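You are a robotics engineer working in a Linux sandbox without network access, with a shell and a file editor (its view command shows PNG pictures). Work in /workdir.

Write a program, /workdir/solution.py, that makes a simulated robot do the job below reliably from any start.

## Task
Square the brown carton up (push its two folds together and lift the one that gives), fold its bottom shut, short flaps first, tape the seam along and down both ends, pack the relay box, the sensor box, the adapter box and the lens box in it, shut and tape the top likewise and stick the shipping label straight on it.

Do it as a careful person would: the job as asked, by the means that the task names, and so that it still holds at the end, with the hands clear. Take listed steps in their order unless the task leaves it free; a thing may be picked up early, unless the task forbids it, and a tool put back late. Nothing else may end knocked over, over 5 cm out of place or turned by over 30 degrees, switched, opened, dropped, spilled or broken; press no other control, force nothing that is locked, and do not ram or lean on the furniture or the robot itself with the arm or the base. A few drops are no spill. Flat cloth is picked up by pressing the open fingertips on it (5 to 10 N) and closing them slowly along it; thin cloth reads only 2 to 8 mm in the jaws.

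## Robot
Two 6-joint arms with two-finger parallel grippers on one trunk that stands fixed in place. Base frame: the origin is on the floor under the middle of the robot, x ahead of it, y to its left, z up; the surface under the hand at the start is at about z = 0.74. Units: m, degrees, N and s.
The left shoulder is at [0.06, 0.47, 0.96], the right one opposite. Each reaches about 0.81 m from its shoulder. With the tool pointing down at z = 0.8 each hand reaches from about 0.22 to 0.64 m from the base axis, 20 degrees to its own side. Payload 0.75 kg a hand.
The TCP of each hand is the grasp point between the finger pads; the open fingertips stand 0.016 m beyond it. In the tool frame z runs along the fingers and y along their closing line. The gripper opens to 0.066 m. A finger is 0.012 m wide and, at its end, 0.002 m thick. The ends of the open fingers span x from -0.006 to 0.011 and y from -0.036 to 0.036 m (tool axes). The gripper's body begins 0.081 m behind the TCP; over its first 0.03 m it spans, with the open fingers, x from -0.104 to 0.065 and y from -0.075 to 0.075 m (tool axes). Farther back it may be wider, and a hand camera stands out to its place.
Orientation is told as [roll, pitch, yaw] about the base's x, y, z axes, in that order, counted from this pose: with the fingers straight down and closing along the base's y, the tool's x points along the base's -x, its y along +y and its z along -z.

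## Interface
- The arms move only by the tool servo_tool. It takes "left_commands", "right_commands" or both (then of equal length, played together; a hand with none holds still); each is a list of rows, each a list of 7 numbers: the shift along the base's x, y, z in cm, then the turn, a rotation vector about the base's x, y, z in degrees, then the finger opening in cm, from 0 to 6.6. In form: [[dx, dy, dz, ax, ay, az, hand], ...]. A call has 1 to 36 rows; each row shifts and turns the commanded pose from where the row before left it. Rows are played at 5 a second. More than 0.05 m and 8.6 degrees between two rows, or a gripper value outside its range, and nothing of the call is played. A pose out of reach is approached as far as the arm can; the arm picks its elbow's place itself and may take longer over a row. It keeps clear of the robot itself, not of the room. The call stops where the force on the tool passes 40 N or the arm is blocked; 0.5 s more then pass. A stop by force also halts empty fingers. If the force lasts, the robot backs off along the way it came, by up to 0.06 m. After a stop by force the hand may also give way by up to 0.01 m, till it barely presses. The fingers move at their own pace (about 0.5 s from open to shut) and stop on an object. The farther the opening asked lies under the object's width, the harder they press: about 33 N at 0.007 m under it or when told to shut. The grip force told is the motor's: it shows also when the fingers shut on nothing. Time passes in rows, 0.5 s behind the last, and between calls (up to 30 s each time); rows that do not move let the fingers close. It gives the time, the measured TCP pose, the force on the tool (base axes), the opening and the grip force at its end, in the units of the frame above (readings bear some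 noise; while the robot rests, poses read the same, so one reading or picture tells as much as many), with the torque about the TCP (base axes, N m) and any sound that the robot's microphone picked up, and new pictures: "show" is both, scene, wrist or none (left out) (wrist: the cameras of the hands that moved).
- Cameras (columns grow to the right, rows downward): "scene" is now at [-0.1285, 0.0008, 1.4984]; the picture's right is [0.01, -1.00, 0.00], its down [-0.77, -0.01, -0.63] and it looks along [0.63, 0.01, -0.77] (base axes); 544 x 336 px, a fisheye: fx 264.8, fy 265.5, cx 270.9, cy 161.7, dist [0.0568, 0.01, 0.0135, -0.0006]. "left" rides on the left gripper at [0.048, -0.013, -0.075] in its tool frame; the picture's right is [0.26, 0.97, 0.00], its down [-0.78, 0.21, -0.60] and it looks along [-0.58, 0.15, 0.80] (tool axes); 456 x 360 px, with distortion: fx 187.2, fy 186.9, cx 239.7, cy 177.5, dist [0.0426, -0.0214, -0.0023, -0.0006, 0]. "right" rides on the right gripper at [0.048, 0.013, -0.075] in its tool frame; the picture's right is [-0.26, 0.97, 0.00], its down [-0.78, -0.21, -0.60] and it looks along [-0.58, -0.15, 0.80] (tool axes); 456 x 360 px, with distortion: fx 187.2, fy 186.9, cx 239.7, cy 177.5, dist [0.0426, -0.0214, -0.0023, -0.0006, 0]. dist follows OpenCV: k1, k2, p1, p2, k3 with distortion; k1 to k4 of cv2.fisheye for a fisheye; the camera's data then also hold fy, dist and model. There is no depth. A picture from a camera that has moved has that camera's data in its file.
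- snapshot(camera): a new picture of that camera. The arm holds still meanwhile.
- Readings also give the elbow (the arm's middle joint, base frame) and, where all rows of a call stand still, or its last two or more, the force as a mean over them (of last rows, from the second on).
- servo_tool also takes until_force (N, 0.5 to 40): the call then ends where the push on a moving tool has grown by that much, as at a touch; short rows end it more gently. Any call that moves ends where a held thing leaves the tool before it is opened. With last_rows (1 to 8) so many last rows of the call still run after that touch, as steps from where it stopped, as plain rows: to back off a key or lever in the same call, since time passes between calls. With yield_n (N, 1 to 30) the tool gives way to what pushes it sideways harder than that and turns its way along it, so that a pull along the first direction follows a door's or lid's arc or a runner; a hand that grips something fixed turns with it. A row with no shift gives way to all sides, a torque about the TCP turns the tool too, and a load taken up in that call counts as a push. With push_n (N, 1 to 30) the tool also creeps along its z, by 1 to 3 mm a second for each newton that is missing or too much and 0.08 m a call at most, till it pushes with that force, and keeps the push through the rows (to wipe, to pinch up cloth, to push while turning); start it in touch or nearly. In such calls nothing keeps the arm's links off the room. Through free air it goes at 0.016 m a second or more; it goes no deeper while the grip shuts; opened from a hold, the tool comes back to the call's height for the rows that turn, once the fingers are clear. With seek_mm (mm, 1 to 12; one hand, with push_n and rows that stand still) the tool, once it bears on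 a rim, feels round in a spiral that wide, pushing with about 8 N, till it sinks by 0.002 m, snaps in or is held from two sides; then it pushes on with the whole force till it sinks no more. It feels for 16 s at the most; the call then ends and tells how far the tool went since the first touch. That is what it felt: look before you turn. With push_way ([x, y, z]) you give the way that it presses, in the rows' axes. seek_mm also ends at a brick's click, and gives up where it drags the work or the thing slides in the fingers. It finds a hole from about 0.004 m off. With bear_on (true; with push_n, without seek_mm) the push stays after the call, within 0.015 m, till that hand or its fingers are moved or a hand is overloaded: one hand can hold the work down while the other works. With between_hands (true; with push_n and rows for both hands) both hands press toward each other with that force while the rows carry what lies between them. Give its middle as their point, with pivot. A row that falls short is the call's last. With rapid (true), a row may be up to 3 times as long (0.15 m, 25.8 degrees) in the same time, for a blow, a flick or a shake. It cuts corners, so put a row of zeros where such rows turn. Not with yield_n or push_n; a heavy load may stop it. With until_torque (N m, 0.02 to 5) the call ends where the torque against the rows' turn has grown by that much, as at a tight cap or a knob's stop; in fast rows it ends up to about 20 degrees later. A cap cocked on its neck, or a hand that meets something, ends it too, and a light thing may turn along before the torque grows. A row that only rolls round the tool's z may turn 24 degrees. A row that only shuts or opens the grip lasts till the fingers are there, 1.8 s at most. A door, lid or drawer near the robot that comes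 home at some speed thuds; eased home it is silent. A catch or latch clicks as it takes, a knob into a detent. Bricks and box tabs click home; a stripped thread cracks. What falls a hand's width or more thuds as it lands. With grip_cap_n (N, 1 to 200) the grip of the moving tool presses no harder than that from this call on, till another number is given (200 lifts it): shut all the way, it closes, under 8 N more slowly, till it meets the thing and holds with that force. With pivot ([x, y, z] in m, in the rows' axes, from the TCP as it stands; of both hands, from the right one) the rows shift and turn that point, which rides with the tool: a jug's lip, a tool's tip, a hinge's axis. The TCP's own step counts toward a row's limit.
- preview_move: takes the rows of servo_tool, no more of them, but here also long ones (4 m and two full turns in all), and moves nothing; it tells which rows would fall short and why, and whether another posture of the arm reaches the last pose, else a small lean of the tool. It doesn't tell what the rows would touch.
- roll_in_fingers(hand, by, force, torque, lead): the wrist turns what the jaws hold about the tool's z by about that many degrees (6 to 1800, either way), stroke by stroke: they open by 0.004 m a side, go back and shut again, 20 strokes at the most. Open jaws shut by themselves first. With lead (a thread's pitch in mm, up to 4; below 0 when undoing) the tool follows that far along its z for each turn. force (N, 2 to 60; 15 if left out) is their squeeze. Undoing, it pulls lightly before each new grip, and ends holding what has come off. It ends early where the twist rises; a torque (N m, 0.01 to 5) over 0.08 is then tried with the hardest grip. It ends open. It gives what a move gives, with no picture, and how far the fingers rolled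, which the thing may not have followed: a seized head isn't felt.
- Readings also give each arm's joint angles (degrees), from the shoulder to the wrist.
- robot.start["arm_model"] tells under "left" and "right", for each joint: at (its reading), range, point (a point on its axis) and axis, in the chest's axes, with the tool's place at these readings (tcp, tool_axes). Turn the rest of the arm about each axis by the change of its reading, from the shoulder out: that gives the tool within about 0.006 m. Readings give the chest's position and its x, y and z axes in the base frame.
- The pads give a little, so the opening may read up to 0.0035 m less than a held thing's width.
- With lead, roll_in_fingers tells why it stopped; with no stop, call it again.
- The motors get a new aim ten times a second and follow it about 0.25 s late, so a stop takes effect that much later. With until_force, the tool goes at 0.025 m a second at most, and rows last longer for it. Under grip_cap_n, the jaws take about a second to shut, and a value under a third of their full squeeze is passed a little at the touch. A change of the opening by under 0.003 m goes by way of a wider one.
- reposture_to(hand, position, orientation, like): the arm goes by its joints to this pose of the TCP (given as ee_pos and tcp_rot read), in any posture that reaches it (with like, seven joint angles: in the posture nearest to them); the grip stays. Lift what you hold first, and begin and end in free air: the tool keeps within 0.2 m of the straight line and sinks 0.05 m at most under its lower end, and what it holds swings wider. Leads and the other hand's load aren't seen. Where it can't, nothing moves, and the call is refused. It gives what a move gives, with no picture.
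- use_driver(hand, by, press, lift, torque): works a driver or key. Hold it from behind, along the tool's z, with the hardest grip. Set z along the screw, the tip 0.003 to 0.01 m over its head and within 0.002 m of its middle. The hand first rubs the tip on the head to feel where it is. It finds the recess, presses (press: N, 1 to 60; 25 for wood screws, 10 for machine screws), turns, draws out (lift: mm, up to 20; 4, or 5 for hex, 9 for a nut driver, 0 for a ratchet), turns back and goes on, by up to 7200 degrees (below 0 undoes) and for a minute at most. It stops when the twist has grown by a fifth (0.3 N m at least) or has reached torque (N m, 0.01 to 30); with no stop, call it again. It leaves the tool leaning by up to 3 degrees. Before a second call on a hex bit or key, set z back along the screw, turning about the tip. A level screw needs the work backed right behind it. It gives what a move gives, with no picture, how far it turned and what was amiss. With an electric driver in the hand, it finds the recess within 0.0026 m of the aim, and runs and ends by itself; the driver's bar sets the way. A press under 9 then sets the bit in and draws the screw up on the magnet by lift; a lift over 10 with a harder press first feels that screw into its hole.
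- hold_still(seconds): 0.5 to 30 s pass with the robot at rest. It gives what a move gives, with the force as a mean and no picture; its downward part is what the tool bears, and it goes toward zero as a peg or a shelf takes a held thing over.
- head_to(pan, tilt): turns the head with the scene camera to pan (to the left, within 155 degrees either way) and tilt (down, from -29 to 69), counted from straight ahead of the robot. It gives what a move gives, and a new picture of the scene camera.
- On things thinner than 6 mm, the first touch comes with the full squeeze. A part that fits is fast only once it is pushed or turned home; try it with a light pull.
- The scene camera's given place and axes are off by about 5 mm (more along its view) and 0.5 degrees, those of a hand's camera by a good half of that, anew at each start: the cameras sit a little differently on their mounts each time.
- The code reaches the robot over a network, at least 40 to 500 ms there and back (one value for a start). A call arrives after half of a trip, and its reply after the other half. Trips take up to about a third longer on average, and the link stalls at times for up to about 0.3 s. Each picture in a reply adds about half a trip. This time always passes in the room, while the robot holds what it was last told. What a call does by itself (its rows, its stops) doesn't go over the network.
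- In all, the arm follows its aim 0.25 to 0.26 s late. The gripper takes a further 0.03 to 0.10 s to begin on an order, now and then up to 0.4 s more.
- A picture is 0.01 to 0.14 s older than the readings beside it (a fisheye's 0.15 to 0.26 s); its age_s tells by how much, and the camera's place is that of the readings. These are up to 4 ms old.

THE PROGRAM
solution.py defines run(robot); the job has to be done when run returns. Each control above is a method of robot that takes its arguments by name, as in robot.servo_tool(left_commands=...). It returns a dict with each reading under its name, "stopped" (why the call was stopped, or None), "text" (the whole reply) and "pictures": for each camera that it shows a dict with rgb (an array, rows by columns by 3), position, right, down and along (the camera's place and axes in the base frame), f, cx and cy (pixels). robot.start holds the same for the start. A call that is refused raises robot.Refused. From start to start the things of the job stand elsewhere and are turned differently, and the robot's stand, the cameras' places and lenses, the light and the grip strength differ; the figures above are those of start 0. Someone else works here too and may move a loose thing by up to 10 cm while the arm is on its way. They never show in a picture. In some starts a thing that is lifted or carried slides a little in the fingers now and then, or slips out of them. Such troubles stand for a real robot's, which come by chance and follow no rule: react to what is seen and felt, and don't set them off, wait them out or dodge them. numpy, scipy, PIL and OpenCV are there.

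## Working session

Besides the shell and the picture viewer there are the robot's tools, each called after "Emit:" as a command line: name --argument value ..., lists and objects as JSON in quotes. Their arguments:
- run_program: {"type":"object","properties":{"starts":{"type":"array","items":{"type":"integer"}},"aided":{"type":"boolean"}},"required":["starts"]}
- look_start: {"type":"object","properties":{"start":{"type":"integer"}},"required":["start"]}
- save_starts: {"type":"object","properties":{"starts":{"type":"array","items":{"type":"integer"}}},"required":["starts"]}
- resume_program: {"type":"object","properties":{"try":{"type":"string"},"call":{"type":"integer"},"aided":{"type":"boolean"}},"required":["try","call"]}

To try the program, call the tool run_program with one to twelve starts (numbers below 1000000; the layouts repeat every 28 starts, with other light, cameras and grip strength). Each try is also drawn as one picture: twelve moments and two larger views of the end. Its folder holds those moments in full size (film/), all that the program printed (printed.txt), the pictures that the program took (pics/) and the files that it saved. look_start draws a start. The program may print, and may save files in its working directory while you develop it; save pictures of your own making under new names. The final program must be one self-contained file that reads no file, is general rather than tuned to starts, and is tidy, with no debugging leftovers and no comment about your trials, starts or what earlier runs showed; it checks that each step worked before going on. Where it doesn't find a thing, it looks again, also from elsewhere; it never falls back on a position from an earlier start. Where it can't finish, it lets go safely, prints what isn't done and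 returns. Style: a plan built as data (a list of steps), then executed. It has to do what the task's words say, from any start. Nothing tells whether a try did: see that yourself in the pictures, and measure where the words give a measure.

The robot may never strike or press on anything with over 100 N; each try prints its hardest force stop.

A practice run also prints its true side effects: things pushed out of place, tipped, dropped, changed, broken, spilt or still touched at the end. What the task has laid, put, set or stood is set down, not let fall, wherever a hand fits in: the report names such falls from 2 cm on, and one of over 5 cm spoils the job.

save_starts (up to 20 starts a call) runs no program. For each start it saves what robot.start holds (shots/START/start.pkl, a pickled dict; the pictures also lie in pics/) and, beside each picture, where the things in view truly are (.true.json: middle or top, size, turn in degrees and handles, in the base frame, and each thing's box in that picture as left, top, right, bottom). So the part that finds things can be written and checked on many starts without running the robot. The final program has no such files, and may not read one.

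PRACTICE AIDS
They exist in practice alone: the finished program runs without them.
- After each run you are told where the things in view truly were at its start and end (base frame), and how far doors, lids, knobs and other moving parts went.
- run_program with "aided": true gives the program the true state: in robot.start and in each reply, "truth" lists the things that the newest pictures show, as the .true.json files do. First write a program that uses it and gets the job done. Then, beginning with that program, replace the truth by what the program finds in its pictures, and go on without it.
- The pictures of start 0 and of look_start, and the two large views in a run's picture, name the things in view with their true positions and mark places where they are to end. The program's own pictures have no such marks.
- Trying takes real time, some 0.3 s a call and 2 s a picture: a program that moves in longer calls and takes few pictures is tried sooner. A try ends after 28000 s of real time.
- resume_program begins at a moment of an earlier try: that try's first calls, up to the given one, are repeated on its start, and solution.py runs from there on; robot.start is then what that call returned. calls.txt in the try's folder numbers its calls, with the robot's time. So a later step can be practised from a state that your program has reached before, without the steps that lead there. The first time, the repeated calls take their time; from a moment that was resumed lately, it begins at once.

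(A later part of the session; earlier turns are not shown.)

```bash
cd /workdir; cat src/g_tape.py; cat /tmp/h.py
```

```text
# ---------------------------------------------------------------- the tape gun

GUN_WEIGHT = 2.8
GUN_BALLS = np.array([[-0.005, 0.005, 0, 0.028], [-0.045, 0.02, 0, 0.035], [-0.1055, 0.06, 0, 0.056],
                      [-0.27, 0.033, 0, 0.025]])


def on_handle(pitch, x=-0.181, z=-0.016):
    """The pose of the right hand on the gun's handle."""
    return pose([x, 0.032, z], rot(Y, -pitch) @ rot(Z, 180) @ DOWN)


def on_its_nose(place, angle, pitch=None, **grip):
    """The same where the gun has been raised by an angle about its nose, pivoting between the fingertips."""
    raised = turned(place, at(place, [0.012, 0, -0.029]), place[:3, 1], angle)
    return raised @ on_handle(5 + angle if pitch is None else pitch, **grip)


def hold_gun(job, grip, weight=GUN_WEIGHT):
    """Notes the pose of the hand on the gun."""
    job.gun_grip, job.gun_lie, gun = grip, None, inv(grip)
    balls = np.c_[at(gun, GUN_BALLS[:, :3]), GUN_BALLS[:, 3]]
    job.right.carry(job.gun, balls, weight, at(gun, [-0.11, 0.04, 0]), gun[:3, 3])


def has_gun(job):
    return job.right.holds is job.gun and 0.017 < job.right.gap < 0.028


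def grip_pitch(job):
    return np.degrees(np.arctan2(job.gun_grip[0, 2], job.gun_grip[0, 0]))


def check_gun(job):
    """Looks how the gun sits in the fingers."""
    expect(has_gun(job), "the tape gun is not in the fingers")
    view, spread = job.look("right"), [0.01, 0.0015, 0.006, 1.5, 4, 1.5, 0, 0]
    usual = pose([-0.181, 0.033, -0.012], on_handle(51)[:3, :3])
    fits = [Fit([view], gun_shape(), job.right.now @ inv(grip), spread, 30, None, grip[:3, 3])
            for grip in (usual, job.gun_grip)]
    best = max(fits, key=lambda fit: fit.count)
    held(job, best)  #D
    expect(best.quality > 0.4, "the tape gun does not sit in the fingers as it should")
    hold_gun(job, inv(best.T) @ job.right.now)


def find_gun(job):
    """Looks where the gun is, and how it lies if it has left the hand without being laid down."""
    gun = job.gun
    if job.gun_lie is None:
        centres = gun.T, level(*job.right.now[:2, 3] + [0, 0.08], 90, gun.T[2, 3])
        job.park("right")
        view = job.look("scene")
        fits = [(locate(view, gun_shape(lie), T, 0.2, 180), lie) for lie in (FLAT, ON_BACK, ON_EDGE) for T in centres]
        note("  lies", [(show(f.T), round(f.quality, 2), f.count) for f, _ in fits], truth("red tape gun", "centre"))  #D
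        fit, lie = max(fits, key=lambda entry: entry[0].count * entry[0].quality)
        gun.T, gun.shape = fit.T, gun_shape(lie)
        job.find(gun)
        job.gun_lie = lie
    return job.find(gun)


def raise_gun(job):
    """Grips the handle lightly and raises the gun on its nose, till the handle's end bears on the gripper."""
    arm, grip = job.right, inv(job.gun_lie) @ on_handle(52)
    place = job.approach(job.gun, lambda T: job.travel("right", shifted(on_its_nose(T, 0), 0.055 * Z), grip=0.045))
    job.go(leg(right=shifted(on_its_nose(place, 0), 0.05 * Z)), leg(0.02, right=on_its_nose(place, 0)),
           leg(rows=4, right_grip=0.019))
    note("  light gap", job.right.gap, job.readings["right_gripper_force"])  #D
    expect(0.02 < arm.gap < 0.028, "the tape gun's handle was missed")
    squeeze = job.readings["right_gripper_force"]
    if squeeze > 14:
        job.go(leg(rows=4, right_grip=arm.gap - (arm.gap - 0.019) * 11 / squeeze))
        note("  eased", job.right.gap, job.readings["right_gripper_force"])  #D
    job.gun_place = place if job.gun_place is None else job.gun_place
    hold_gun(job, grip, GUN_WEIGHT / 2)
    job.go(*[leg(0.02, right=on_its_nose(place, 45 * s, 5 + 50 * s)) for s in np.linspace(0, 1, 8)[1:]],
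           leg(rows=3, right_grip=0))
    hold_gun(job, grip)
    job.lift(0.1, "right")


def stand_gun_on_edge(job):
    """Stands a gun that is held from its wrong side on its edge, where it can be taken from the right one."""
    T = job.gun_place @ ON_EDGE @ job.gun_grip
    job.travel("right", shifted(T, 0.08 * Z))
    job.go(leg(right=shifted(T, 0.02 * Z)), leg(0.006, right=T))
    job.right.carry()
    job.go(leg(rows=4, right_grip=OPEN), leg(0.02, right=T @ pose(-0.07 * Z)))


def grip_standing_gun(job):
    def hand(T, back):
        return T @ ON_EDGE @ on_handle(46) @ pose(-back * Z)

    place = job.approach(job.gun, lambda T: job.travel("right", hand(T, 0.08), grip=OPEN), "scene", "right")
    job.go(leg(right=hand(place, 0.06)), leg(0.015, right=hand(place, 0)), leg(rows=5, right_grip=0))
    hold_gun(job, on_handle(46))
    job.lift(0.1, "right")


def take_gun(job):
    job.right.carry()
    find_gun(job)
    if job.gun_lie is ON_BACK:
        raise_gun(job)
        stand_gun_on_edge(job)
        find_gun(job)
    expect(job.gun_lie is not ON_BACK, "the tape gun lies on its back")
    (raise_gun if job.gun_lie is FLAT else grip_standing_gun)(job)
    check_gun(job)


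def lay_gun_down(job):
    """Sets the gun's nose down where it came from and lowers the handle."""
    def raised(angle, up=0.0):
        return shifted(on_its_nose(job.gun_place, angle, x=job.gun_grip[0, 3] - 0.004, z=job.gun_grip[2, 3]), up * Z)

    job.travel("right", raised(47, 0.1))
    check_gun(job)
    steepest = np.clip(grip_pitch(job) - 4, 10, 48)
    job.go(leg(right=raised(steepest, 0.02)), leg(0.006, right=raised(steepest)))
    job.right.weight /= 2
    job.gun.T, job.gun.shape = job.gun_place, gun_shape()
    job.go(*[leg(right=raised(angle)) for angle in np.linspace(steepest, 0, 8)[1:]])
    job.right.carry()
    job.gun_lie = FLAT
    job.go(leg(rows=3, right_grip=0.045), leg(right=raised(0, 0.1)))


def put_gun_back(job):
    def in_place():
        job.right.carry()
        if job.gun_lie is FLAT:
            job.park("right")
        middle = pose([-0.14, 0.05, 0])
        return near(find_gun(job) @ middle, job.gun_place @ middle, 0.03, 18) and job.gun_lie is FLAT

    if not has_gun(job):
        if in_place():
            return
        take_gun(job)
    lay_gun_down(job)
    expect(in_place(), "the tape gun does not lie in its place")


def ready_gun(job):
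    """Has the gun sit well in the right hand, by a new grip if need be."""
    def sits_well():
        return grip_pitch(job) > 43 and -0.2 < job.gun_grip[0, 3] and job.gun_grip[2, 3] < -0.002

    for _ in range(3):
        if not has_gun(job):
            take_gun(job)
        if sits_well():
            return
        note("REGRIP")  #D
        lay_gun_down(job)
    raise Trouble("the tape gun does not sit in the fingers as it should")


def gun_over(y, z, lean):
    """The gun with its roller at a point over the seam, its handle leaning back to the right."""
    return pose([0, y, z], rot(X, lean) @ np.column_stack([-Z, -Y, -X]))


def lay_strip(job):
    """Lays tape up the carton's right end and along the seam, and cuts it beyond the left end."""
    carton, wall = job.carton, -HALF_LENGTH - 0.012
    ready_gun(job)

    def roller(y, z, lean, inward=0.0, down=0.0, brace=None, **more):
        top = carton.top
        if brace is not None:
            more.update(left_push=-brace * Z - 0.3 * inward * top[:3, 1])
        return leg(right=top @ gun_over(y, z, lean) @ job.gun_grip, right_push=inward * top[:3, 1] - down * Z, **more)

    def hover(_):
        if job.left.holds is None:
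            job.travel("left", over_seam(carton, 0.078, 0.06), grip=OPEN)
        job.travel("right", carton.top @ gun_over(-0.19, 0.02, 40) @ job.gun_grip)

    job.approach(carton, hover)
    if job.left.holds is None:
        steady(job, 0.078)
    job.go(roller(-0.17, -0.02, 52), roller(-0.145, -0.036, 60))
    check_gun(job)
    job.go(roller(-0.135, -0.038, 60, brace=14), roller(wall, -0.038, 60, step=0.007))
    probe(job, "wall")  #D
    stuck = job.heard("rip")
    low = -0.038 - np.clip(at(inv(carton.top) @ job.right.now, job.right.contact)[2] + 0.045, 0, 0.006)
    for z, force in ((low, 7), (low, 9), (low + 0.004, 10), (-0.029, 11), (-0.024, 12)):
        job.go(roller(wall, z, 60, force, brace=14, rows=3))
        probe(job, "press")  #D
        stuck = stuck or job.heard("rip")
        if stuck:
            break
    expect(stuck, "the tape does not take on the carton's end")
    job.go(roller(wall, z, 60, force + 1, rows=2), roller(wall, -0.002, 63, force + 1, step=0.005),
           roller(wall, 0.021, 57, force - 2, step=0.005), roller(-0.115, 0.029, 50, rows=2),
           roller(-0.108, 0.028, 3, brace=10, rows=3))
    unbroken = not job.heard("snap")
    check_gun(job)
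    job.go(roller(-0.102, 0.014, 0, rows=3), roller(-0.102, 0.013, 0, down=5.5, rows=3),
           roller(-0.03, 0.013, 0, down=5.5, step=0.012), roller(0, 0.013, 2, down=5.5, step=0.012))
    probe(job, "middle")  #D
    expect(job.heard("rip"), "no tape runs off along the seam")
    unbroken = unbroken and not job.heard("snap")
    job.left.carry()
    job.go(leg(left=shifted(job.left.goal, 0.03 * Z + 0.02 * Y)))
    job.travel("left", pose([0.29, 0.26, carton.top[2, 3] + 0.05], axes([0.1, -0.55, -0.83], y=X)))
    for force in (5, 7, 9):
        job.go(roller(0.085, 0.013, 14, down=force, step=0.015), roller(0.106, 0.013, 16, down=force, step=0.007),
               roller(0.107, 0.013, 16, down=force, rows=2), roller(0.118, 0.013, 20, step=0.006),
               roller(0.145, 0.013, 20, step=0.01))
        job.go(roller(0.15, -0.016, 18, step=0.006))
        if not job.heard("snap"):
            job.go(roller(0.149, -0.03, 14, step=0.004))
        if job.heard("snap"):
            break
        note("NOT CUT")  #D
        job.go(roller(0.15, 0.025, 16), roller(0.08, 0.022, 14))
    expect(job.heard("snap"), "the tape is not cut")
    job.go(roller(0.165, 0, 18), roller(0.16, 0.05, 25), roller(-0.16, 0.06, 20))
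    expect(unbroken, "the tape has skipped a piece")


def check_tape(job):
    """Looks at the seam and at the right end, where the tape is of a stronger brown than the card beside it."""
    def taped(view, points):
        on, beside = ([np.mean([sample(view.saturation, view.project(at(top, points + x * X))) for x in xs], 0)
                       for xs in ((-0.01, 0, 0.01), (-0.05, -0.042, 0.042, 0.05))])
        note("  tape", (100 * (on - np.median(beside))).round().astype(int).tolist(), round(float(np.median(beside)), 2))  #D
        return np.all(on > np.median(beside) + 0.06)

    job.find(job.carton)
    top = job.carton.top
    expect(taped(job.look("scene"), np.linspace(-0.095 * Y, 0.095 * Y, 15)), "the tape leaves a part of the seam bare")
    end = -HALF_LENGTH * Y
    eye, target = at(top, end + [[-0.02, -0.15, 0.09], [0.03, 0, -0.04]])
    job.travel("right", eye_pose("right", eye, target, 0), grip=OPEN)
    expect(taped(job.look("right"), end - np.linspace(0.01 * Z, 0.042 * Z, 5)), "the tape does not run down the end")


def tape_seam(job):
    lay_strip(job)
    expect(attempt(job, put_gun_back), "the tape gun cannot be put back")
    check_tape(job)


def spin(job, quarter, place):
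    """Turns the carton a quarter round to the left, with the fingertips at two opposite corners.

    The first quarter takes the seam from across the robot to along it, the second one takes it on to across.
    """
    carton = job.carton
    half = (HALF_WIDTH, HALF_LENGTH) if quarter == 1 else (HALF_LENGTH, HALF_WIDTH)
    goal = level(*place, carton.top[2, 3])

    def start():
        yaw = wrap(yaw_of(carton.T) - 90 * (quarter - 1) - 60, 180) + 60
        return level(*carton.T[:2, 3], yaw, carton.top[2, 3])

    def hands(share, gap, z=-0.03):
        T = between(start(), goal, share)
        s = np.clip((yaw_of(T) - 12) / 90, 0, 1)
        leans = {"left": rot(X, 25 * s - 35) @ rot(Y, 8 + 17 * s), "right": rot(X, 30 * s - 32) @ rot(Y, 12 + 18 * s)}
        return {hand: T @ pose(R=rot(Z, 90 - 90 * side)) @ pose([half[0] + gap, half[1] - 0.028, z], leans[hand])
                @ pose([0.0085, 0, 0], axes(-Z, x=X)) for hand, side in SIDE.items()}

    def hover(_):
        for hand in HANDS:
            job.travel(hand, hands(0, 0.02, 0.05)[hand], grip=0)

    job.find(carton)
    job.approach(carton, hover)
    steps = int(max(20, yaw_of(goal) - yaw_of(start())) / 5)
    job.go(leg(**hands(0, 0.02)), leg(0.008, **hands(0, 0.003)))
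    job.insist(*[leg(**hands(share, 0)) for share in np.linspace(0, 1, steps + 1)[1:]])
    job.go(leg(0.01, **hands(1, 0.02)), leg(**hands(1, 0.02, 0.05)))
    carton.T = level(*place[:2], place[2] - 3 - 90 * (quarter - 1))
    job.park(*HANDS)
    job.find(carton)
    expect(near(start(), goal, 0.03, 12), "the carton did not turn")


def experiment(job):
    job.right.carry();job.gun_lie=None;back_off(job)
    def rec(tag):
        for _ in range(2):
            try: ready_gun(job);note('RECOVERED',tag);return True
            except Trouble as e: note('TROUBLE',tag,e);back_off(job)
    if not rec('edge'): return
    # lay it on its back: stand on edge, regrip from the other side, lay down
    stand_gun_on_edge(job);P=find_gun(job);note('lie edge?',job.gun_lie is ON_EDGE,REC[0].truth.get('red tape gun'))
    H=lambda b:P@ON_EDGE@inv(ON_BACK)@on_handle(48)@pose(-b*Z)
    job.travel('right',H(.08),grip=OPEN);job.go(leg(.015,right=H(0)),leg(rows=5,right_grip=0));hold_gun(job,inv(ON_BACK)@on_handle(50));job.lift(.1,'right')
    R=lambda a,up=0:shifted(on_its_nose(level(.42,-.19,65,.769),a),up*Z)
    job.travel('right',R(47,.1));job.go(leg(right=R(46,.02)),leg(.006,right=R(46)));job.right.weight/=2;job.go(*[leg(right=R(a)) for a in np.linspace(46,0,8)[1:]]);job.right.carry();job.go(leg(rows=3,right_grip=.045),leg(right=R(0,.1)))
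    if not rec('back'): return
    job.travel("right", job.carton.top @ gun_over(-0.19, 0.02, 40) @ job.gun_grip);job.go(leg(right=job.carton.top @ gun_over(-0.17, -0.02, 52) @ job.gun_grip))
    job.right.carry();job.go(leg(rows=4,right_grip=OPEN));back_off(job)
    if not rec('drop'): return
    put_gun_back(job)
PLAN=[('x',experiment)];FIRST=LAST='x'
def attempt(job,step,*a): step(job,*a);return True
```

```bash
cd /workdir; cat src/b_arms.py; cat src/k_plan.py; cat dev/resume.py; cat dev/restore.py; cat dev/make.sh
```

```text
# ---------------------------------------------------------------- the arms

class Arm:
    """Kinematics of one soft arm. All poses are those of the point between the fingertips."""

    JOINTS = [0, 1, 3, 4, 5, 6]
    PLAY = np.array([0.15, 0.15, 0.55, 0.2, 0.25, 0.18])
    PLAY_PER_LEVER = np.array([0, 2.2, 0, 0, 0, 0])
    SAG_PER_LEVER = np.array([0, 2.7, 1.5, 0, 0, 0])
    GIVE = np.array([0.4, 0.3, 0.2, 0.8, 0.5, 1.0])
    WRIST = np.array([0, 0, -0.216])
    BALLS = np.array([[0, 0, -0.05, 0.025], [0, -0.045, -0.125, 0.035], [0, 0.045, -0.125, 0.035],
                      [-0.075, 0, -0.145, 0.038], [0.046, 0, -0.091, 0.024], [0, 0, -0.17, 0.045]])

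    def __init__(self, name, start):
        model, chest = start["arm_model"][name], np.array(start["chest position"])
        self.name = name
        self.zero = np.array(model["at"])[self.JOINTS]
        self.range = np.array(model["range"])[self.JOINTS]
        self.points = np.array(model["point"])[self.JOINTS] + chest
        self.axes = unit(np.array(model["axis"])[self.JOINTS])
        self.shoulder = self.points[1]
        R = Rotation.from_matrix(np.array(model["tool_axes"]).T).as_matrix()
        self.tool = pose(np.array(model["tcp"]) + chest + R @ TIP, R)
        self.offset = np.zeros(6)
        self.carry()
        self.read(start)
        self.grip = min(OPEN, self.gap)
        self.restart()

    def carry(self, thing=None, balls=(), weight=0.0, middle=(0, 0, 0), contact=(0, 0, 0)):
        """Notes what the hand holds: its bulk, its weight, and the point with which it presses."""
        self.holds, self.load, self.weight = thing, np.reshape(balls, (-1, 4)), weight
        self.middle, self.contact = np.array(middle, float), np.array(contact, float)

    def read(self, reply):
        name = self.name
        R = Rotation.from_euler("xyz", reply[name + "_tcp_rot"], degrees=True).as_matrix() @ DOWN
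        self.reading = pose(np.array(reply[name + "_ee_pos"]) + R @ TIP, R)
        self.q = self.ik(self.reading, np.array(reply[name + "_joint angles"])[self.JOINTS], 2)[0] + self.offset
        self.now = self.fk(self.q)
        self.gap = reply[name + "_finger_gap"]

    def restart(self):
        """Goes on from where the hand is, as the robot does after a stop."""
        self.slip, self.push = np.zeros(6), np.zeros(3)
        self.command, self.goal, self.aim = self.fk(self.lead(self.q)), self.now.copy(), self.q.copy()

    def trim(self, slack):
        """Has the next move make up for what the hand, in free air, is off its goal by more than the slack."""
        off = self.now[:3, 3] - self.goal[:3, 3]
        if np.abs(off).max() > .0035: note("  trim", self.name, (off * 1000).round(1))  #D
        self.command = shifted(self.command, off - np.clip(off, -slack, slack))

    def chain(self, q):
        turns = from_rotvec(self.axes * (q - self.zero)[:, None])
        T, ways, points = np.eye(4), [], []
        for R, way, point in zip(turns, self.axes, self.points):
            ways.append(T[:3, :3] @ way)
            points.append(at(T, point))
            T = T @ pose(point - R @ point, R)
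        return T @ self.tool, np.array(ways), np.array(points)

    def fk(self, q):
        return self.chain(q)[0]

    def limits(self):
        return self.range + self.offset[:, None] + [1.5, -1.5]

    def ik(self, T, q, rounds=40, free_wrist=False):
        """Joint angles for a pose, from q on, and by how much they miss it."""
        limits = self.limits()
        if free_wrist:
            limits[3:] = -720, 720
        for _ in range(rounds):
            now, ways, points = self.chain(q)
            miss = np.r_[T[:3, 3] - now[:3, 3], 0.2 * np.radians(rotvec(T[:3, :3] @ now[:3, :3].T))]
            if np.linalg.norm(miss) < 5e-5:
                break
            J = np.vstack([np.cross(ways, now[:3, 3] - points).T, 0.2 * ways.T])
            step = np.degrees(J.T @ np.linalg.solve(J @ J.T + 5e-5 * np.eye(6), miss))
            q = np.clip(q + step * min(1.0, 20 / np.abs(step).max()), *limits.T)
        return q, np.linalg.norm(miss)

    def posture(self, T, bend=1):
        """The same without a first guess, with the wrist bent to the given side."""
        for wrist in ([0, 60, 0], [-90, -60, 0], [90, -60, 0], [0, -60, 180]):
            q, miss = self.ik(T, np.array([35.0, 20, 100, *wrist]), 80, free_wrist=True)
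            if miss < 0.001 or self.stretch(T) > 0.605:
                break
        if wrap(q[4]) * bend < 0:
            q = q * [1, 1, 1, 1, -1, 1] + [0, 0, 0, 180, 0, 180]
        return self.ik(T, np.clip(wrap(q), *self.limits().T))

    def stretch(self, T):
        return np.linalg.norm(at(T, self.WRIST) - self.shoulder)

    def balls(self, q, grip=None):
        """Balls that cover the forearm, the hand and its load: rows of x, y, z and radius."""
        T, _, points = self.chain(q)
        tips = [[0, side * (grip or self.grip) / 2, -0.01, 0.01] for side in (-1, 1)]
        hand = np.vstack([tips, self.BALLS, self.load])
        forearm = np.linspace(points[2], points[4], 6)
        return np.vstack([np.c_[at(T, hand[:, :3]), hand[:, 3]], np.c_[forearm, np.full(6, 0.04)]])

    def levers(self, q):
        """Each joint's lever for the weight of the hand."""
        T, ways, points = self.chain(q)
        return np.cross(ways, at(T, [0, 0, -0.126]) - points)[:, 2]

    def lead(self, q):
        """The angles to ask for so that sag, load and friction leave the joints at q."""
        lever = self.levers(q)
        play = self.PLAY + self.PLAY_PER_LEVER * np.abs(lever)
        T, ways, points = self.chain(q)
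        give = self.GIVE * (np.cross(ways, at(T, self.contact) - points) @ self.push
                            + np.cross(ways, at(T, self.middle) - points)[:, 2] * self.weight)
        return q - self.offset + self.SAG_PER_LEVER * lever + self.slip * play + give

    def command_for(self, q):
        self.slip, self.aim = np.clip(self.slip + (q - self.aim) / 0.06, -1, 1), q
        return self.fk(self.lead(q)) @ pose(-TIP)

    def row(self, q=None):
        """The next row for servo_tool, which takes the joints to q."""
        old = self.command @ pose(-TIP)
        new = old if q is None else self.command_for(q)
        far, angle = apart(old, new)
        new = between(old, new, min(1.0, 0.049 / max(far, 1e-9), 8.5 / max(angle, 1e-9)))
        self.command = new @ pose(TIP)
        shift, turn = new[:3, 3] - old[:3, 3], rotvec(new[:3, :3] @ old[:3, :3].T)
        return [float(v) for v in (*(100 * shift), *turn, min(6.6, 100 * self.grip))]

    def take_back(self, rows):
        """Goes on from where the hand is, after these rows were left out."""
        T = self.command @ pose(-TIP)
        for row in reversed(rows):
            T = pose(T[:3, 3] - np.array(row[:3]) / 100, from_rotvec(row[3:6]).T @ T[:3, :3])
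        self.restart()
        self.command = T @ pose(TIP)


def within_reach(arm, T, limit=0.59):
    """The pose, leant toward the shoulder as far as it takes for the arm to reach it."""
    axis = np.cross(Z, arm.shoulder - T[:3, 3])
    leant = [turned(T, T[:3, 3], axis, lean) for lean in range(0, 60, 2)]
    return next((U for U in leant if arm.stretch(U) < limit), leant[-1])


def finger_corners(grip):
    """Points on the bulging side of the two wedge-shaped fingers."""
    return np.array([(0.008 + 0.35 * back, side * (grip / 2 + outer * (0.002 + 0.36 * back)), -back)
                     for back in np.arange(0, 0.09, 0.012) for side in (-1, 1) for outer in (0, 1)])


def leg(step=0.03, rows=1, **aims):
    """A straight piece of a move.

    For either hand it may give the pose to end at (left), the opening (left_grip) and
    the force to put on what the hand touches (left_push). A hand not named holds still.
    """
    return dict(aims, step=step, rows=rows)


class Rig:
    """The robot: straight moves, moves through free air, pictures and sounds."""

    ROWS_PER_CALL = 36
    MARGIN = 0.025

    def __init__(self, robot):
        self.robot, self.readings = robot, dict(robot.start)
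        self.arms = {hand: Arm(hand, self.readings) for hand in HANDS}
        self.left, self.right = self.arms["left"], self.arms["right"]
        self.mounts = {camera: np.eye(4) for camera in ("scene", *HANDS)}
        self.whites, self.things, self.sounds = {}, [], ""

    def take(self, reply):
        self.readings.update(reply)
        self.sounds += " ".join(line for line in reply["text"].split("\n") if line.startswith("heard"))
        for arm in self.arms.values():
            arm.read(self.readings)
        return reply

    def heard(self, word):
        return word in self.sounds

    def wait(self, seconds):
        self.take(self.robot.hold_still(seconds=seconds))

    def look(self, camera):
        """A new picture, with the place at which its camera truly is."""
        view = View(self.take(self.robot.snapshot(camera=camera))["pictures"][camera])
        if camera in HANDS:
            view.T = self.arms[camera].now @ inv(self.arms[camera].reading) @ view.T
        view.T = view.T @ self.mounts[camera]
        if camera not in self.whites:
            self.whites[camera] = view.table_colour()
        view.balance(self.whites[camera])
        return view

    def play(self, rows):
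        """Has the robot play rows. A row that falls short ends its call; if only by a little, the rest follows."""
        self.sounds, shortfalls = "", 0
        while any(rows.values()):
            commands = {hand + "_commands": part[:self.ROWS_PER_CALL] for hand, part in rows.items()}
            reply = self.take(self.robot.servo_tool(**commands))
            if reply["stopped"]:
                for hand in rows:
                    self.arms[hand].restart()
                    if f"({hand} hand): the held thing left" in reply["stopped"]:
                        self.arms[hand].carry()
                raise Stopped(re.split(r";| \(the ", reply["stopped"])[0])
            short = re.search(r"out of reach.*\(row (\d+):.*short by ([\d.]+) m and ([\d.]+) degrees", reply["text"])
            rows = {hand: part[int(short[1]) if short else self.ROWS_PER_CALL:] for hand, part in rows.items()}
            shortfalls += bool(short)
            if short and (float(short[2]) > 0.009 or float(short[3]) > 5 or shortfalls > 5):
                for hand, part in rows.items():
                    self.arms[hand].take_back(part)
                raise Strayed("a hand could not follow its way")

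    def go(self, *legs):
        """Moves the hands along straight legs."""
        rows = {hand: [] for hand in HANDS if any(key.startswith(hand) for part in legs for key in part)}
        for part in legs:
            count = part["rows"]
            for hand in rows:
                far, angle = apart(self.arms[hand].goal, part.get(hand, self.arms[hand].goal))
                count = max(count, int(np.ceil(max(far / part["step"], angle / 5.5) - 1e-6)))
            for hand in rows:
                arm = self.arms[hand]
                arm.grip = part.get(hand + "_grip", arm.grip)
                if hand not in part and hand + "_push" not in part:
                    rows[hand] += [arm.row()] * count
                    continue
                start, end = arm.goal, part.get(hand, arm.goal)
                pushes = np.linspace(arm.push, part.get(hand + "_push", np.zeros(3)), count + 1)
                for k in range(1, count + 1):
                    arm.push = pushes[k]
                    q, miss = arm.ik(between(start, end, k / count), arm.aim)
                    if miss > .002 or np.abs(q - arm.aim).max() > 25: note("IK", hand, round(miss, 4), q.round(), once=1)  #D
                    rows[hand].append(arm.row(q))
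                arm.goal = end
        self.play(rows)

    def insist(self, *legs):
        """The same, but where friction stops the move, it is taken up again from there."""
        for _ in range(2):
            try:
                return self.go(*legs)
            except Stopped:
                hand = next(hand for hand in HANDS if hand in legs[0])
                nearest = np.argmin([apart(self.arms[hand].now, part[hand])[0] for part in legs])
                legs = legs[nearest:]
        return self.go(*legs)

    def clearance(self, hand, q, but=None):
        """How far an arm at q is from the table, the things on it but one, and the other arm."""
        arm, partner = (self.left, self.right) if hand == "left" else (self.right, self.left)
        balls, others = arm.balls(q), partner.balls(partner.aim)
        points = balls[:, :3]
        gaps = [points[:, 2] - TABLE, (np.linalg.norm(points[:, None] - others[:, :3], axis=2) - others[:, 3]).min(1)]
        gaps += [thing.distance(points) for thing in self.things if thing not in (arm.holds, but)]
        return (np.min(gaps, 0) - balls[:, 3]).min()

    def route(self, hand, q):
        """A way by the joints to q, arched as far as it takes to keep clear."""
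        start, shares, best = self.arms[hand].aim, np.linspace(0, 1, 17), None
        ends = [self.clearance(hand, end) - 0.003 for end in (start, q)]
        wanted = np.minimum(self.MARGIN, np.minimum(ends[0] + 0.1 * shares, ends[1] + 0.1 * shares[::-1]))
        for lift, swing in itertools.product((0, 8, 16, 26, 36), (0, -15, -30)):
            way = start + np.outer(shares, q - start) + np.outer(sin(180 * shares), [swing, -lift, 0, 0, 0, 0])
            room = min(self.clearance(hand, point) - least for point, least in zip(way, wanted))
            if best is None or room > best[0]:
                best = room, way
            if room >= 0:
                break
        if best[0] < 0 or lift or swing: note("route", hand, lift, swing, round(best[0], 3), np.round(ends, 3))  #D
        return best[1]

    def follow(self, hand, way):
        """Takes an arm along a list of joint angles, at an even pace."""
        arm = self.arms[hand]
        spans = [apart(arm.fk(a), arm.fk(b)) + (np.abs(b - a).max(),) for a, b in zip(way, way[1:])]
        times = np.r_[0, np.cumsum(np.max(np.array(spans) / [0.038, 7.0, 10.0], 1) + 1e-6)]
        moments = np.linspace(0, times[-1], int(times[-1]) + 2)[1:]
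        arm.goal = arm.fk(way[-1])
        self.play({hand: [arm.row(np.array([np.interp(t, times, joint) for joint in way.T])) for t in moments]})

    def travel(self, hand, T, bend=1, grip=None):
        """Takes a hand through free air to a pose. Where the wrist hangs as it straightens, it is helped over."""
        arm = self.arms[hand]
        q, miss = arm.posture(T, bend)
        if miss > .002: note("IK travel", hand, round(miss, 4), q.round())  #D
        expect(miss < 0.02, f"the {hand} hand cannot reach where it has to go")
        arm.grip, arm.push = arm.grip if grip is None else grip, np.zeros(3)
        way = self.route(hand, q)
        try:
            self.follow(hand, way)
        except Strayed:
            note("resync strayed", hand, arm.q.round(), q.round())  #D
            ahead = way[np.argmin([apart(arm.fk(point), arm.now)[0] for point in way]) + 1:]
            self.reposture(hand, next((point for point in ahead if point[4] * bend > 20), q))
            self.follow(hand, self.route(hand, q))
        if near(arm.now, arm.goal, 0.012, 3) and np.abs(arm.q - q).max() < 30:
            arm.trim(0.003)
        else:
            note("resync", hand, np.round(apart(arm.now, arm.goal), 3), arm.q.round(), q.round())  #D
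            self.reposture(hand, q)

    def reposture(self, hand, q):
        """Has the robot itself take an arm to q, which also brings its command and ours together again."""
        arm = self.arms[hand]
        T = arm.command_for(q)
        angles = Rotation.from_matrix(T[:3, :3] @ DOWN).as_euler("xyz", degrees=True)
        try:
            self.take(self.robot.reposture_to(hand=hand, position=T[:3, 3].tolist(), orientation=angles.tolist(),
                                              like=np.insert(q, 2, 0).tolist()))
        except self.robot.Refused as refusal:
            raise Trouble(f"the {hand} arm cannot get into its posture") from refusal
        arm.command, arm.goal = T @ pose(TIP), arm.fk(q)

    def lift(self, by, *hands):
        self.go(leg(**{hand: shifted(self.arms[hand].goal, Z * by) for hand in hands}))

    def park(self, *hands):
        """Takes hands to the side, where they hide nothing from the scene camera."""
        for hand in hands:
            side = SIDE[hand]
            self.travel(hand, pose([0.30, 0.34 * side - 0.04, 1.04], rot(X, -25 * side) @ rot(Z, -45 * side) @ DOWN))


# ---------------------------------------------------------------- the job

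def finish(job):
    job.lift(0.08, *HANDS)


PLAN = [
    ("calibrate the arms and cameras", calibrate),
    ("find the things", find_all),
    ("square the carton up", square_up),
    ("stand it bottom up", stand_bottom_up, level(0.36, -0.05, 10)),
    ("fold the short bottom flaps", fold_short_flaps, 150),
    ("fold the long bottom flaps", fold_long_flaps),
    ("tape the bottom seam from one end", tape_seam),
    ("turn the carton a quarter round", spin, 1, (0.36, -0.01, 102)),
    ("turn it another quarter", spin, 2, (0.375, -0.045, 106)),
    ("tape the bottom seam from the other end", tape_seam),
    ("turn the carton upright", turn_upright, level(0.355, -0.02, 14)),
    ("spread the long top flaps", spread_long_flaps),
    ("pack the relay box", pack, "relay"),
    ("pack the sensor box", pack, "sensor"),
    ("draw the lens box near", clear_the_way, "lens"),
    ("pack the adapter box", pack, "adapter"),
    ("pack the lens box", pack, "lens"),
    ("set the carton straight", set_straight, level(0.355, -0.02, 14)),
    ("fold the short top flaps", fold_short_flaps, 135),
    ("fold the long top flaps", fold_long_flaps),
    ("tape the top seam from one end", tape_seam),
    ("turn the carton a quarter round", spin, 1, (0.36, -0.01, 104)),
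    ("turn it another quarter", spin, 2, (0.375, -0.045, 110)),
    ("tape the top seam from the other end", tape_seam),
    ("make room for the label", push_left, 0.1),
    ("take the label", take_label),
    ("stick the label on", stick_label),
    ("look at the label", check_label),
    ("clear the hands", finish),
]


def back_off(job):
    """Draws the hands back from what they touch; only the one that holds the flaps shut stays."""
    for hand, arm in job.arms.items():
        if arm.holds is not job.carton and arm.now[2, 3] < 1.02:
            if arm.holds is None and arm.gap > arm.grip + 0.002:
                job.insist(leg(rows=3, **{hand + "_grip": min(OPEN, arm.gap + 0.01)}))
            back = shifted(arm.now, 0.01 * Z - 0.025 * arm.now[:3, 2])
            job.insist(leg(0.015, **{hand: back}), leg(**{hand: shifted(back, 0.06 * Z)}))


def attempt(job, step, *arguments):
    """Carries a step out, three times at the most, and tells whether it worked."""
    for _ in range(3):
        try:
            step(job, *arguments)
            return True
        except (Trouble, job.robot.Refused) as trouble:
            note("TROUBLE", trouble)  #D
            print(f"Trouble: {trouble}.")
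        with contextlib.suppress(Trouble, job.robot.Refused):
            back_off(job)
    return False


def let_go(job):
    """Sets down what the hands still hold and draws them clear."""
    if has_gun(job):
        lay_gun_down(job)
    for name in BOXES:
        if has_box(job, name):
            put_box_back(job, name)
    job.left.carry()
    back_off(job)


def run(robot):
    job = Job(robot)
    for number, (words, step, *arguments) in enumerate(PLAN):
        begin(words)  #D
        print(f"Step {number + 1}: {words}.")
        if not attempt(job, step, *arguments):
            attempt(job, let_go)
            print("Failed:", words); return  #D
            print("Not done: " + "; ".join(entry[0] for entry in PLAN[number:]) + ".")
            return
    print("The carton is packed, taped and labelled.")
_init=Job.__init__
def _resumed(s,robot):
    robot.start=dict(robot.start,arm_model=STATE['arm_model']);robot.start.setdefault('chest position',[0,0,.96]);_init(s,robot);restore(s,STATE)
Job.__init__=_resumed
PLAN=PLAN[[p[0] for p in PLAN].index(FIRST):[p[0] for p in PLAN].index(LAST)+1]
def restore(job,S):
    A=lambda v:None if v is None else (np.array(v) if isinstance(v,list) else v)
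    named={'carton':job.carton,'gun':job.gun,'label':job.label,**job.boxes}
    for h,d in S['arms'].items():
        for k,v in d.items(): setattr(job.arms[h],k,named.get(v) if k=='holds' else A(v))
        job.arms[h].load=job.arms[h].load.reshape(-1,4)
    job.mounts={k:A(v) for k,v in S['mounts'].items()};job.whites={k:A(v) for k,v in S['whites'].items()}
    for k,v in S['T'].items(): named[k].T=A(v)
    job.things+=[named[k] for k in S['things']]
    if S['stance']: job.carton.become(globals()[S['stance']],S['lower'],S['upper'])
    job.carton.opening=S['opening'];job.gun_place=A(S['gun_place']);job.gun_grip=A(S['gun_grip']);job.middle=S['middle'];job.taken_at={k:A(v) for k,v in S['taken_at'].items()}
cd /workdir
if [ "$1" = final ]; then cat src/*.py | grep -v '#D$' > solution.py; else cat src/*.py dev/harness.py "$@" > solution.py; fi
python3 -m py_compile solution.py
```

```bash
cd /workdir; cat src/d_things.py src/e_survey.py
```

```text
# ---------------------------------------------------------------- the things

CARD = 0.0035
LENGTH, WIDTH = 0.21, 0.15
WALL, FLAP = 0.101, 0.0755
HALF_LENGTH, HALF_WIDTH = LENGTH / 2 + CARD, WIDTH / 2 + CARD
HALF_FLAT = (LENGTH + WIDTH) / 2
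LABEL, FEEDER = 0.114, 0.075

# Length, width, height and colour.
BOXES = {"relay": (0.1, 0.056, 0.03, "green"), "sensor": (0.095, 0.05, 0.032, "yellow"),
         "adapter": (0.075, 0.054, 0.034, "blue"), "lens": (0.06, 0.048, 0.045, "red")}


def flat_carton(opening=2.0, frame=np.eye(4)):
    """The carton folded flat, or opened by some degrees, with y from its right fold to its left one."""
    slant, left, parts = rot(X, -opening), np.array([0, HALF_FLAT, CARD]), []
    panels = ((pose(left), LENGTH, -CARD), (pose(left - LENGTH * Y, slant), WIDTH, -CARD),
              (pose(left, slant), WIDTH, CARD), (pose(left - WIDTH * slant[:, 1]), LENGTH, CARD))
    for T, size, thick in panels:
        half = WALL / 2 - CARD * (size == WIDTH)
        parts += [block(both(half), (-size, 0), (0, thick), frame @ T, "card"),
                  block(both(half + FLAP), (CARD - size, -CARD), (0, thick), frame @ T, "card")]
    return parts


def carton_shape(T, lower, upper):
    """The squared carton with its middle at T, its tube along T's z and its seams along T's y.

    The flaps at its lower and upper end are given as (long, short): 0 is straight out, 90 is shut.
    """
    parts = []
    for turn in (0, 90, 180, 270):
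        short = turn in (90, 270)
        out, along = (LENGTH / 2, WIDTH / 2) if short else (WIDTH / 2, LENGTH / 2)
        half = WALL / 2 - CARD * short
        face = T @ pose(R=rot(Z, turn)) @ pose([out + CARD / 2, 0, 0])
        parts.append(block(both(CARD / 2), both(along + CARD / 2), both(half), face, "card"))
        for end, angles in ((pose(R=rot(X, 180)), lower), (pose(), upper)):
            hinge = face @ end @ pose([0, 0, half], rot(Y, -angles[short]))
            parts.append(block(both(CARD / 2), both(along - CARD), (0, FLAP), hinge, "card"))
    return parts


# The carton in its stages, each about the point of the table under its middle, with y along the seams.
STRAIGHT, SHUT = (0, 0), (90, 90)
ON_SIDE = pose([0, 0, HALF_WIDTH], rot(Y, 90))
ON_FLAPS = pose([0, 0, WALL / 2 + FLAP])
UPRIGHT = pose([0, 0, WALL / 2 + CARD / 2])


def box_shape(name):
    length, width, height, colour = BOXES[name]
    return [block(both(length / 2), both(width / 2), (0, height), colour=colour)]


# The ways in which the tape gun comes to rest: as it is kept, and two more after a fall.
FLAT = pose()
ON_BACK = pose([0, 0.064, -0.002], rot(X, 180))
ON_EDGE = pose([0, 0, -0.012], rot(Y, 46) @ rot(X, -90))


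def gun_shape(T=FLAT):
    """The tape gun with the middle of its roller at T, x from the handle to the nose and y toward the roll."""
    hub = (0.025, 0.026) if T[2, 2] > -0.5 else (-0.0285, -0.0275)
    return [block((-0.2925, -0.165), (0.0225, 0.0435), both(0.015), T, "red"),
            disc((-0.1055, 0.06), 0.0535, (-0.027, 0.0245), T, "roll"), disc((-0.1055, 0.06), 0.0365, hub, T, "red"),
            Prism([(-0.06, 0.012), (0.0, -0.012), (0.012, 0.0), (-0.008, 0.028), (-0.05, 0.05)], -0.029, 0.027, T)]


def label_shape():
    """The label, with x from the end that overhangs its feeder to the other."""
    return [block(both(LABEL / 2), both(0.038), (-0.0003, 0), colour="white")]


class Thing:
    """Something on the table: its shape, its pose T when last seen, and how it is looked for."""

    def __init__(self, name, shape, T, quality, turn, behind="light", bulk=()):
        self.name, self.shape, self.T, self.area, self.bulk = name, shape, T, T[:3, 3], list(bulk)
        self.quality, self.turn, self.behind, self.spread = quality, turn, behind, on_table()

    def distance(self, points):
        points = at(inv(self.T), points)
        return np.min([body.distance(points) for body in self.shape + self.bulk], 0)


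class Carton(Thing):
    """The carton, whose shape changes from step to step. Its pose is level and on the table."""

    def __init__(self):
        super().__init__("carton", flat_carton(), level(0.4, -0.05, 0), 0.55, 45)
        self.opening, self.stance, self.lower, self.upper = 2, None, None, None

    def become(self, stance, lower, upper):
        self.stance, self.lower, self.upper = stance, lower, upper
        self.shape, self.quality = carton_shape(stance, lower, upper), 0.62
        self.turn = 90 if upper == SHUT else 45
        self.spread = on_table(lean=5) if stance is ON_SIDE else on_table(skew=2)

    def flaps(self, long, short):
        self.become(self.stance, self.lower, (long, short))

    @property
    def hinges(self):
        """The frame in the middle of the upper end, level with the long flaps' hinges."""
        return self.T @ self.stance @ pose([0, 0, WALL / 2])

    @property
    def top(self):
        """The same on the surface of the shut flaps."""
        return self.hinges @ pose([0, 0, CARD / 2])


# ---------------------------------------------------------------- finding things

# Places for a hand's camera, from the middle of the flat carton, and its roll there.
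VIEWPOINTS = {
    "left": [(-0.15, -0.05, 0.28, -120), (-0.15, 0.2, 0.2, -30), (0.05, 0.25, 0.2, 0), (0.05, 0.25, 0.2, -150),
             (0.15, 0.15, 0.2, -120), (-0.2, -0.05, 0.2, -60), (-0.2, 0.1, 0.24, 90)],
    "right": [(-0.2, 0.0, 0.2, -60), (-0.2, 0.1, 0.2, 30), (0.15, -0.2, 0.2, 120), (0.0, -0.25, 0.2, 180),
              (-0.05, -0.25, 0.2, 30), (-0.1, 0.1, 0.24, 150), (0.05, -0.25, 0.2, 0)]}


def eye_pose(hand, eye, target, roll):
    """The pose in which a hand's camera is at the eye and sees the target beside the fingers."""
    R = axes(np.subtract(target, eye), x=-X) @ rot(Z, roll) @ rot(Y, 25)
    return pose(eye - R @ (np.array([0.048, -0.013 * SIDE[hand], -0.075]) - TIP), R)


def adjust(rig, shots, carton):
    """Finds the joints' offsets and the cameras' mounts that explain all pictures of the flat carton.

    Takes them over, and gives the part of the outline that they explain for the worst camera.
    """
    cameras = (*HANDS, "scene")
    joints, hand_mount, head_mount = [0.8, 0.4, 0.4, 2.0, 1.3, 3.5], [0.003] * 3 + [0.3] * 3, [0.006] * 3 + [0.6] * 3
    spread = np.r_[joints * 2, hand_mount * 2, head_mount, on_table(0.05, 10)[:6], [0.3] * 3]
    x = np.zeros(len(spread))

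    def camera_pose(camera, q, view, x):
        k = cameras.index(camera)
        moved = np.eye(4) if q is None else rig.arms[camera].fk(q + x[6 * k:6 * k + 6]) @ inv(rig.arms[camera].fk(q))
        return moved @ view.T @ nudge(x[12 + 6 * k:18 + 6 * k])

    def misses(x):
        return [rim.misses(found, carton @ nudge(x[30:36]), camera_pose(*shot, x)) - x[36 + cameras.index(shot[0])]
                for shot, rim, found in zip(shots, rims, edges)]

    rims = [Rim(flat_carton(), carton, view, 3.0 if q is None else 6.0) for _, q, view in shots]
    for reach in (32, 24, 16, 10, 6, 3, 2.5, 2):
        edges = [rim.edges(carton @ nudge(x[30:36]), reach, camera_pose(*shot, x)) for shot, rim in zip(shots, rims)]
        x = improve(lambda v: np.concatenate(misses(v)), x, spread, max(0.5, reach / 4))
    for k, camera in enumerate(cameras):
        rig.mounts[camera] = rig.mounts[camera] @ nudge(x[12 + 6 * k:18 + 6 * k])
    for k, arm in enumerate(rig.arms.values()):
        arm.offset = arm.offset + x[6 * k:6 * k + 6]
        arm.read(rig.readings)
        arm.aim = arm.aim + x[6 * k:6 * k + 6]
        arm.goal = arm.fk(arm.aim)
    good = {camera: np.mean(np.abs(np.concatenate([m for shot, m in zip(shots, misses(x)) if shot[0] == camera])) < 1.2)
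            for camera in cameras}
    note("adjust", x[:12].round(2), (x[12:30] * np.tile([1e3] * 3 + [1] * 3, 3)).round(1), x[36:].round(2), {k: round(v, 2) for k, v in good.items()}, show(carton @ nudge(x[30:36])))  #D
    adjust.last = (shots, rims, edges, misses(x), [camera_pose(*s, x) for s in shots], carton @ nudge(x[30:36]), x)  #D
    return min(good.values())


class Job(Rig):
    """The robot with what it knows of the things of the job."""

    def __init__(self, robot):
        super().__init__(robot)
        feeder = block((-0.033, 0.085), both(0.06), (-FEEDER, 0))
        self.carton = Carton()
        self.gun = Thing("tape gun", gun_shape(), level(0.6, -0.33, 0, TABLE + 0.029), 0.5, 180)
        self.label = Thing("label", label_shape(), level(0.64, -0.1, 0, TABLE + FEEDER), 0.6, 45, None, [feeder])
        self.boxes = {name: Thing(name + " box", box_shape(name), level(0.5, 0.1, 0), 0.42, 90) for name in BOXES}
        self.things.append(Thing("robot's deck", [block((-0.3, 0.205), both(0.6), (0, 0.835))], np.eye(4), 0, 0))
        self.gun_place = self.gun_grip = self.middle = self.label_turn = None
        self.gun_lie, self.taken_at = FLAT, {}

    def free_hands(self):
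        return [hand for hand in HANDS if self.arms[hand].holds is None]

    def outlooks(self, thing, cameras):
        """Pictures in which a thing may show: as the robot stands, with the hands aside, and from above it."""
        yield [self.look(camera) for camera in cameras]
        note("look again for", thing.name)  #D
        for hand in self.free_hands():
            if self.arms[hand].goal[2, 3] < 0.95:
                self.lift(0.05, hand)
            self.park(hand)
        yield [self.look("scene")]
        for hand in sorted(self.free_hands(), key=lambda hand: -SIDE[hand] * thing.T[1, 3])[:1]:
            target = thing.T[:3, 3]
            self.travel(hand, eye_pose(hand, target + [-0.14, 0.1 * SIDE[hand], 0.34], target, 0), grip=OPEN)
            yield [self.look(hand)]

    def best_fit(self, thing, views):
        """Looks for a thing where it was, then around there, then all over its part of the table."""
        fits, centre = [], pose(thing.area, thing.T[:3, :3])
        for T, shift, turn in ((thing.T, 0.015, 6), (thing.T, 0.13, thing.turn), (centre, 0.22, thing.turn)):
            guesses = [locate(view, thing.shape, T, shift, turn, thing.spread, thing.behind).T for view in views]
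            fits += [Fit(views, thing.shape, T, thing.spread, 3 * len(views), thing.behind) for T in guesses]
            best = max(fits, key=lambda fit: fit.count * fit.quality)
            if best.quality > (0.85 if shift < 0.1 else thing.quality + 0.15) and thing in self.things:
                break
        return best

    def find(self, thing, *cameras):
        """Looks where a thing is now, and gives its pose."""
        for number, views in enumerate(self.outlooks(thing, cameras or ["scene"])):
            best = self.best_fit(thing, views)
            seen(thing, best)  #D
            surprise = number == 0 and thing in self.things and apart(best.T, thing.T)[0] > 0.03
            if best.quality >= thing.quality + 0.25 * surprise:
                thing.T = best.T
                if thing is self.carton and abs(wrap(yaw_of(best.T) - 50)) > 90 and thing.upper == SHUT:
                    thing.T = best.T @ pose(R=rot(Z, 180))
                self.things += [thing] * (thing not in self.things)
                return thing.T
        raise Trouble(f"the {thing.name} is not to be seen as it should be")

    def approach(self, thing, hover, *cameras):
        """Has hover take the hands near a thing, till a new look finds it where it was before they came."""
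        for _ in range(4):
            hover(thing.T)
            before, goals = thing.T, [arm.goal for arm in self.arms.values()]
            if near(before, self.find(thing, *cameras), 0.015, 10):
                if any(arm.goal is not goal for arm, goal in zip(self.arms.values(), goals)):
                    hover(thing.T)
                return thing.T
            note("MOVED", thing.name)  #D
        raise Trouble(f"the {thing.name} does not stay in one place")


def calibrate(job):
    """Learns how the joints and the cameras truly sit, from pictures of the flat carton."""
    job.take(job.robot.head_to(pan=0, tilt=50))
    job.park(*HANDS)
    carton = job.find(job.carton)
    shots = [("scene", None, job.look("scene"))]
    for hand in HANDS:
        for *eye, roll in VIEWPOINTS[hand]:
            T = eye_pose(hand, carton[:3, 3] + eye, carton[:3, 3], roll)
            if job.arms[hand].posture(T)[1] < 0.01:
                job.travel(hand, T, grip=OPEN)
                view = job.look(hand)
                shots.append((hand, job.arms[hand].q, view))
        job.park(hand)
    expect(near(carton, job.find(job.carton), 0.004, 1.5), "the carton was moved meanwhile")
    expect(adjust(job, shots, carton) > 0.6, "the cameras do not agree with each other")


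def find_all(job):
    for thing in (job.carton, job.gun, job.label, *job.boxes.values()):
        job.find(thing)
```

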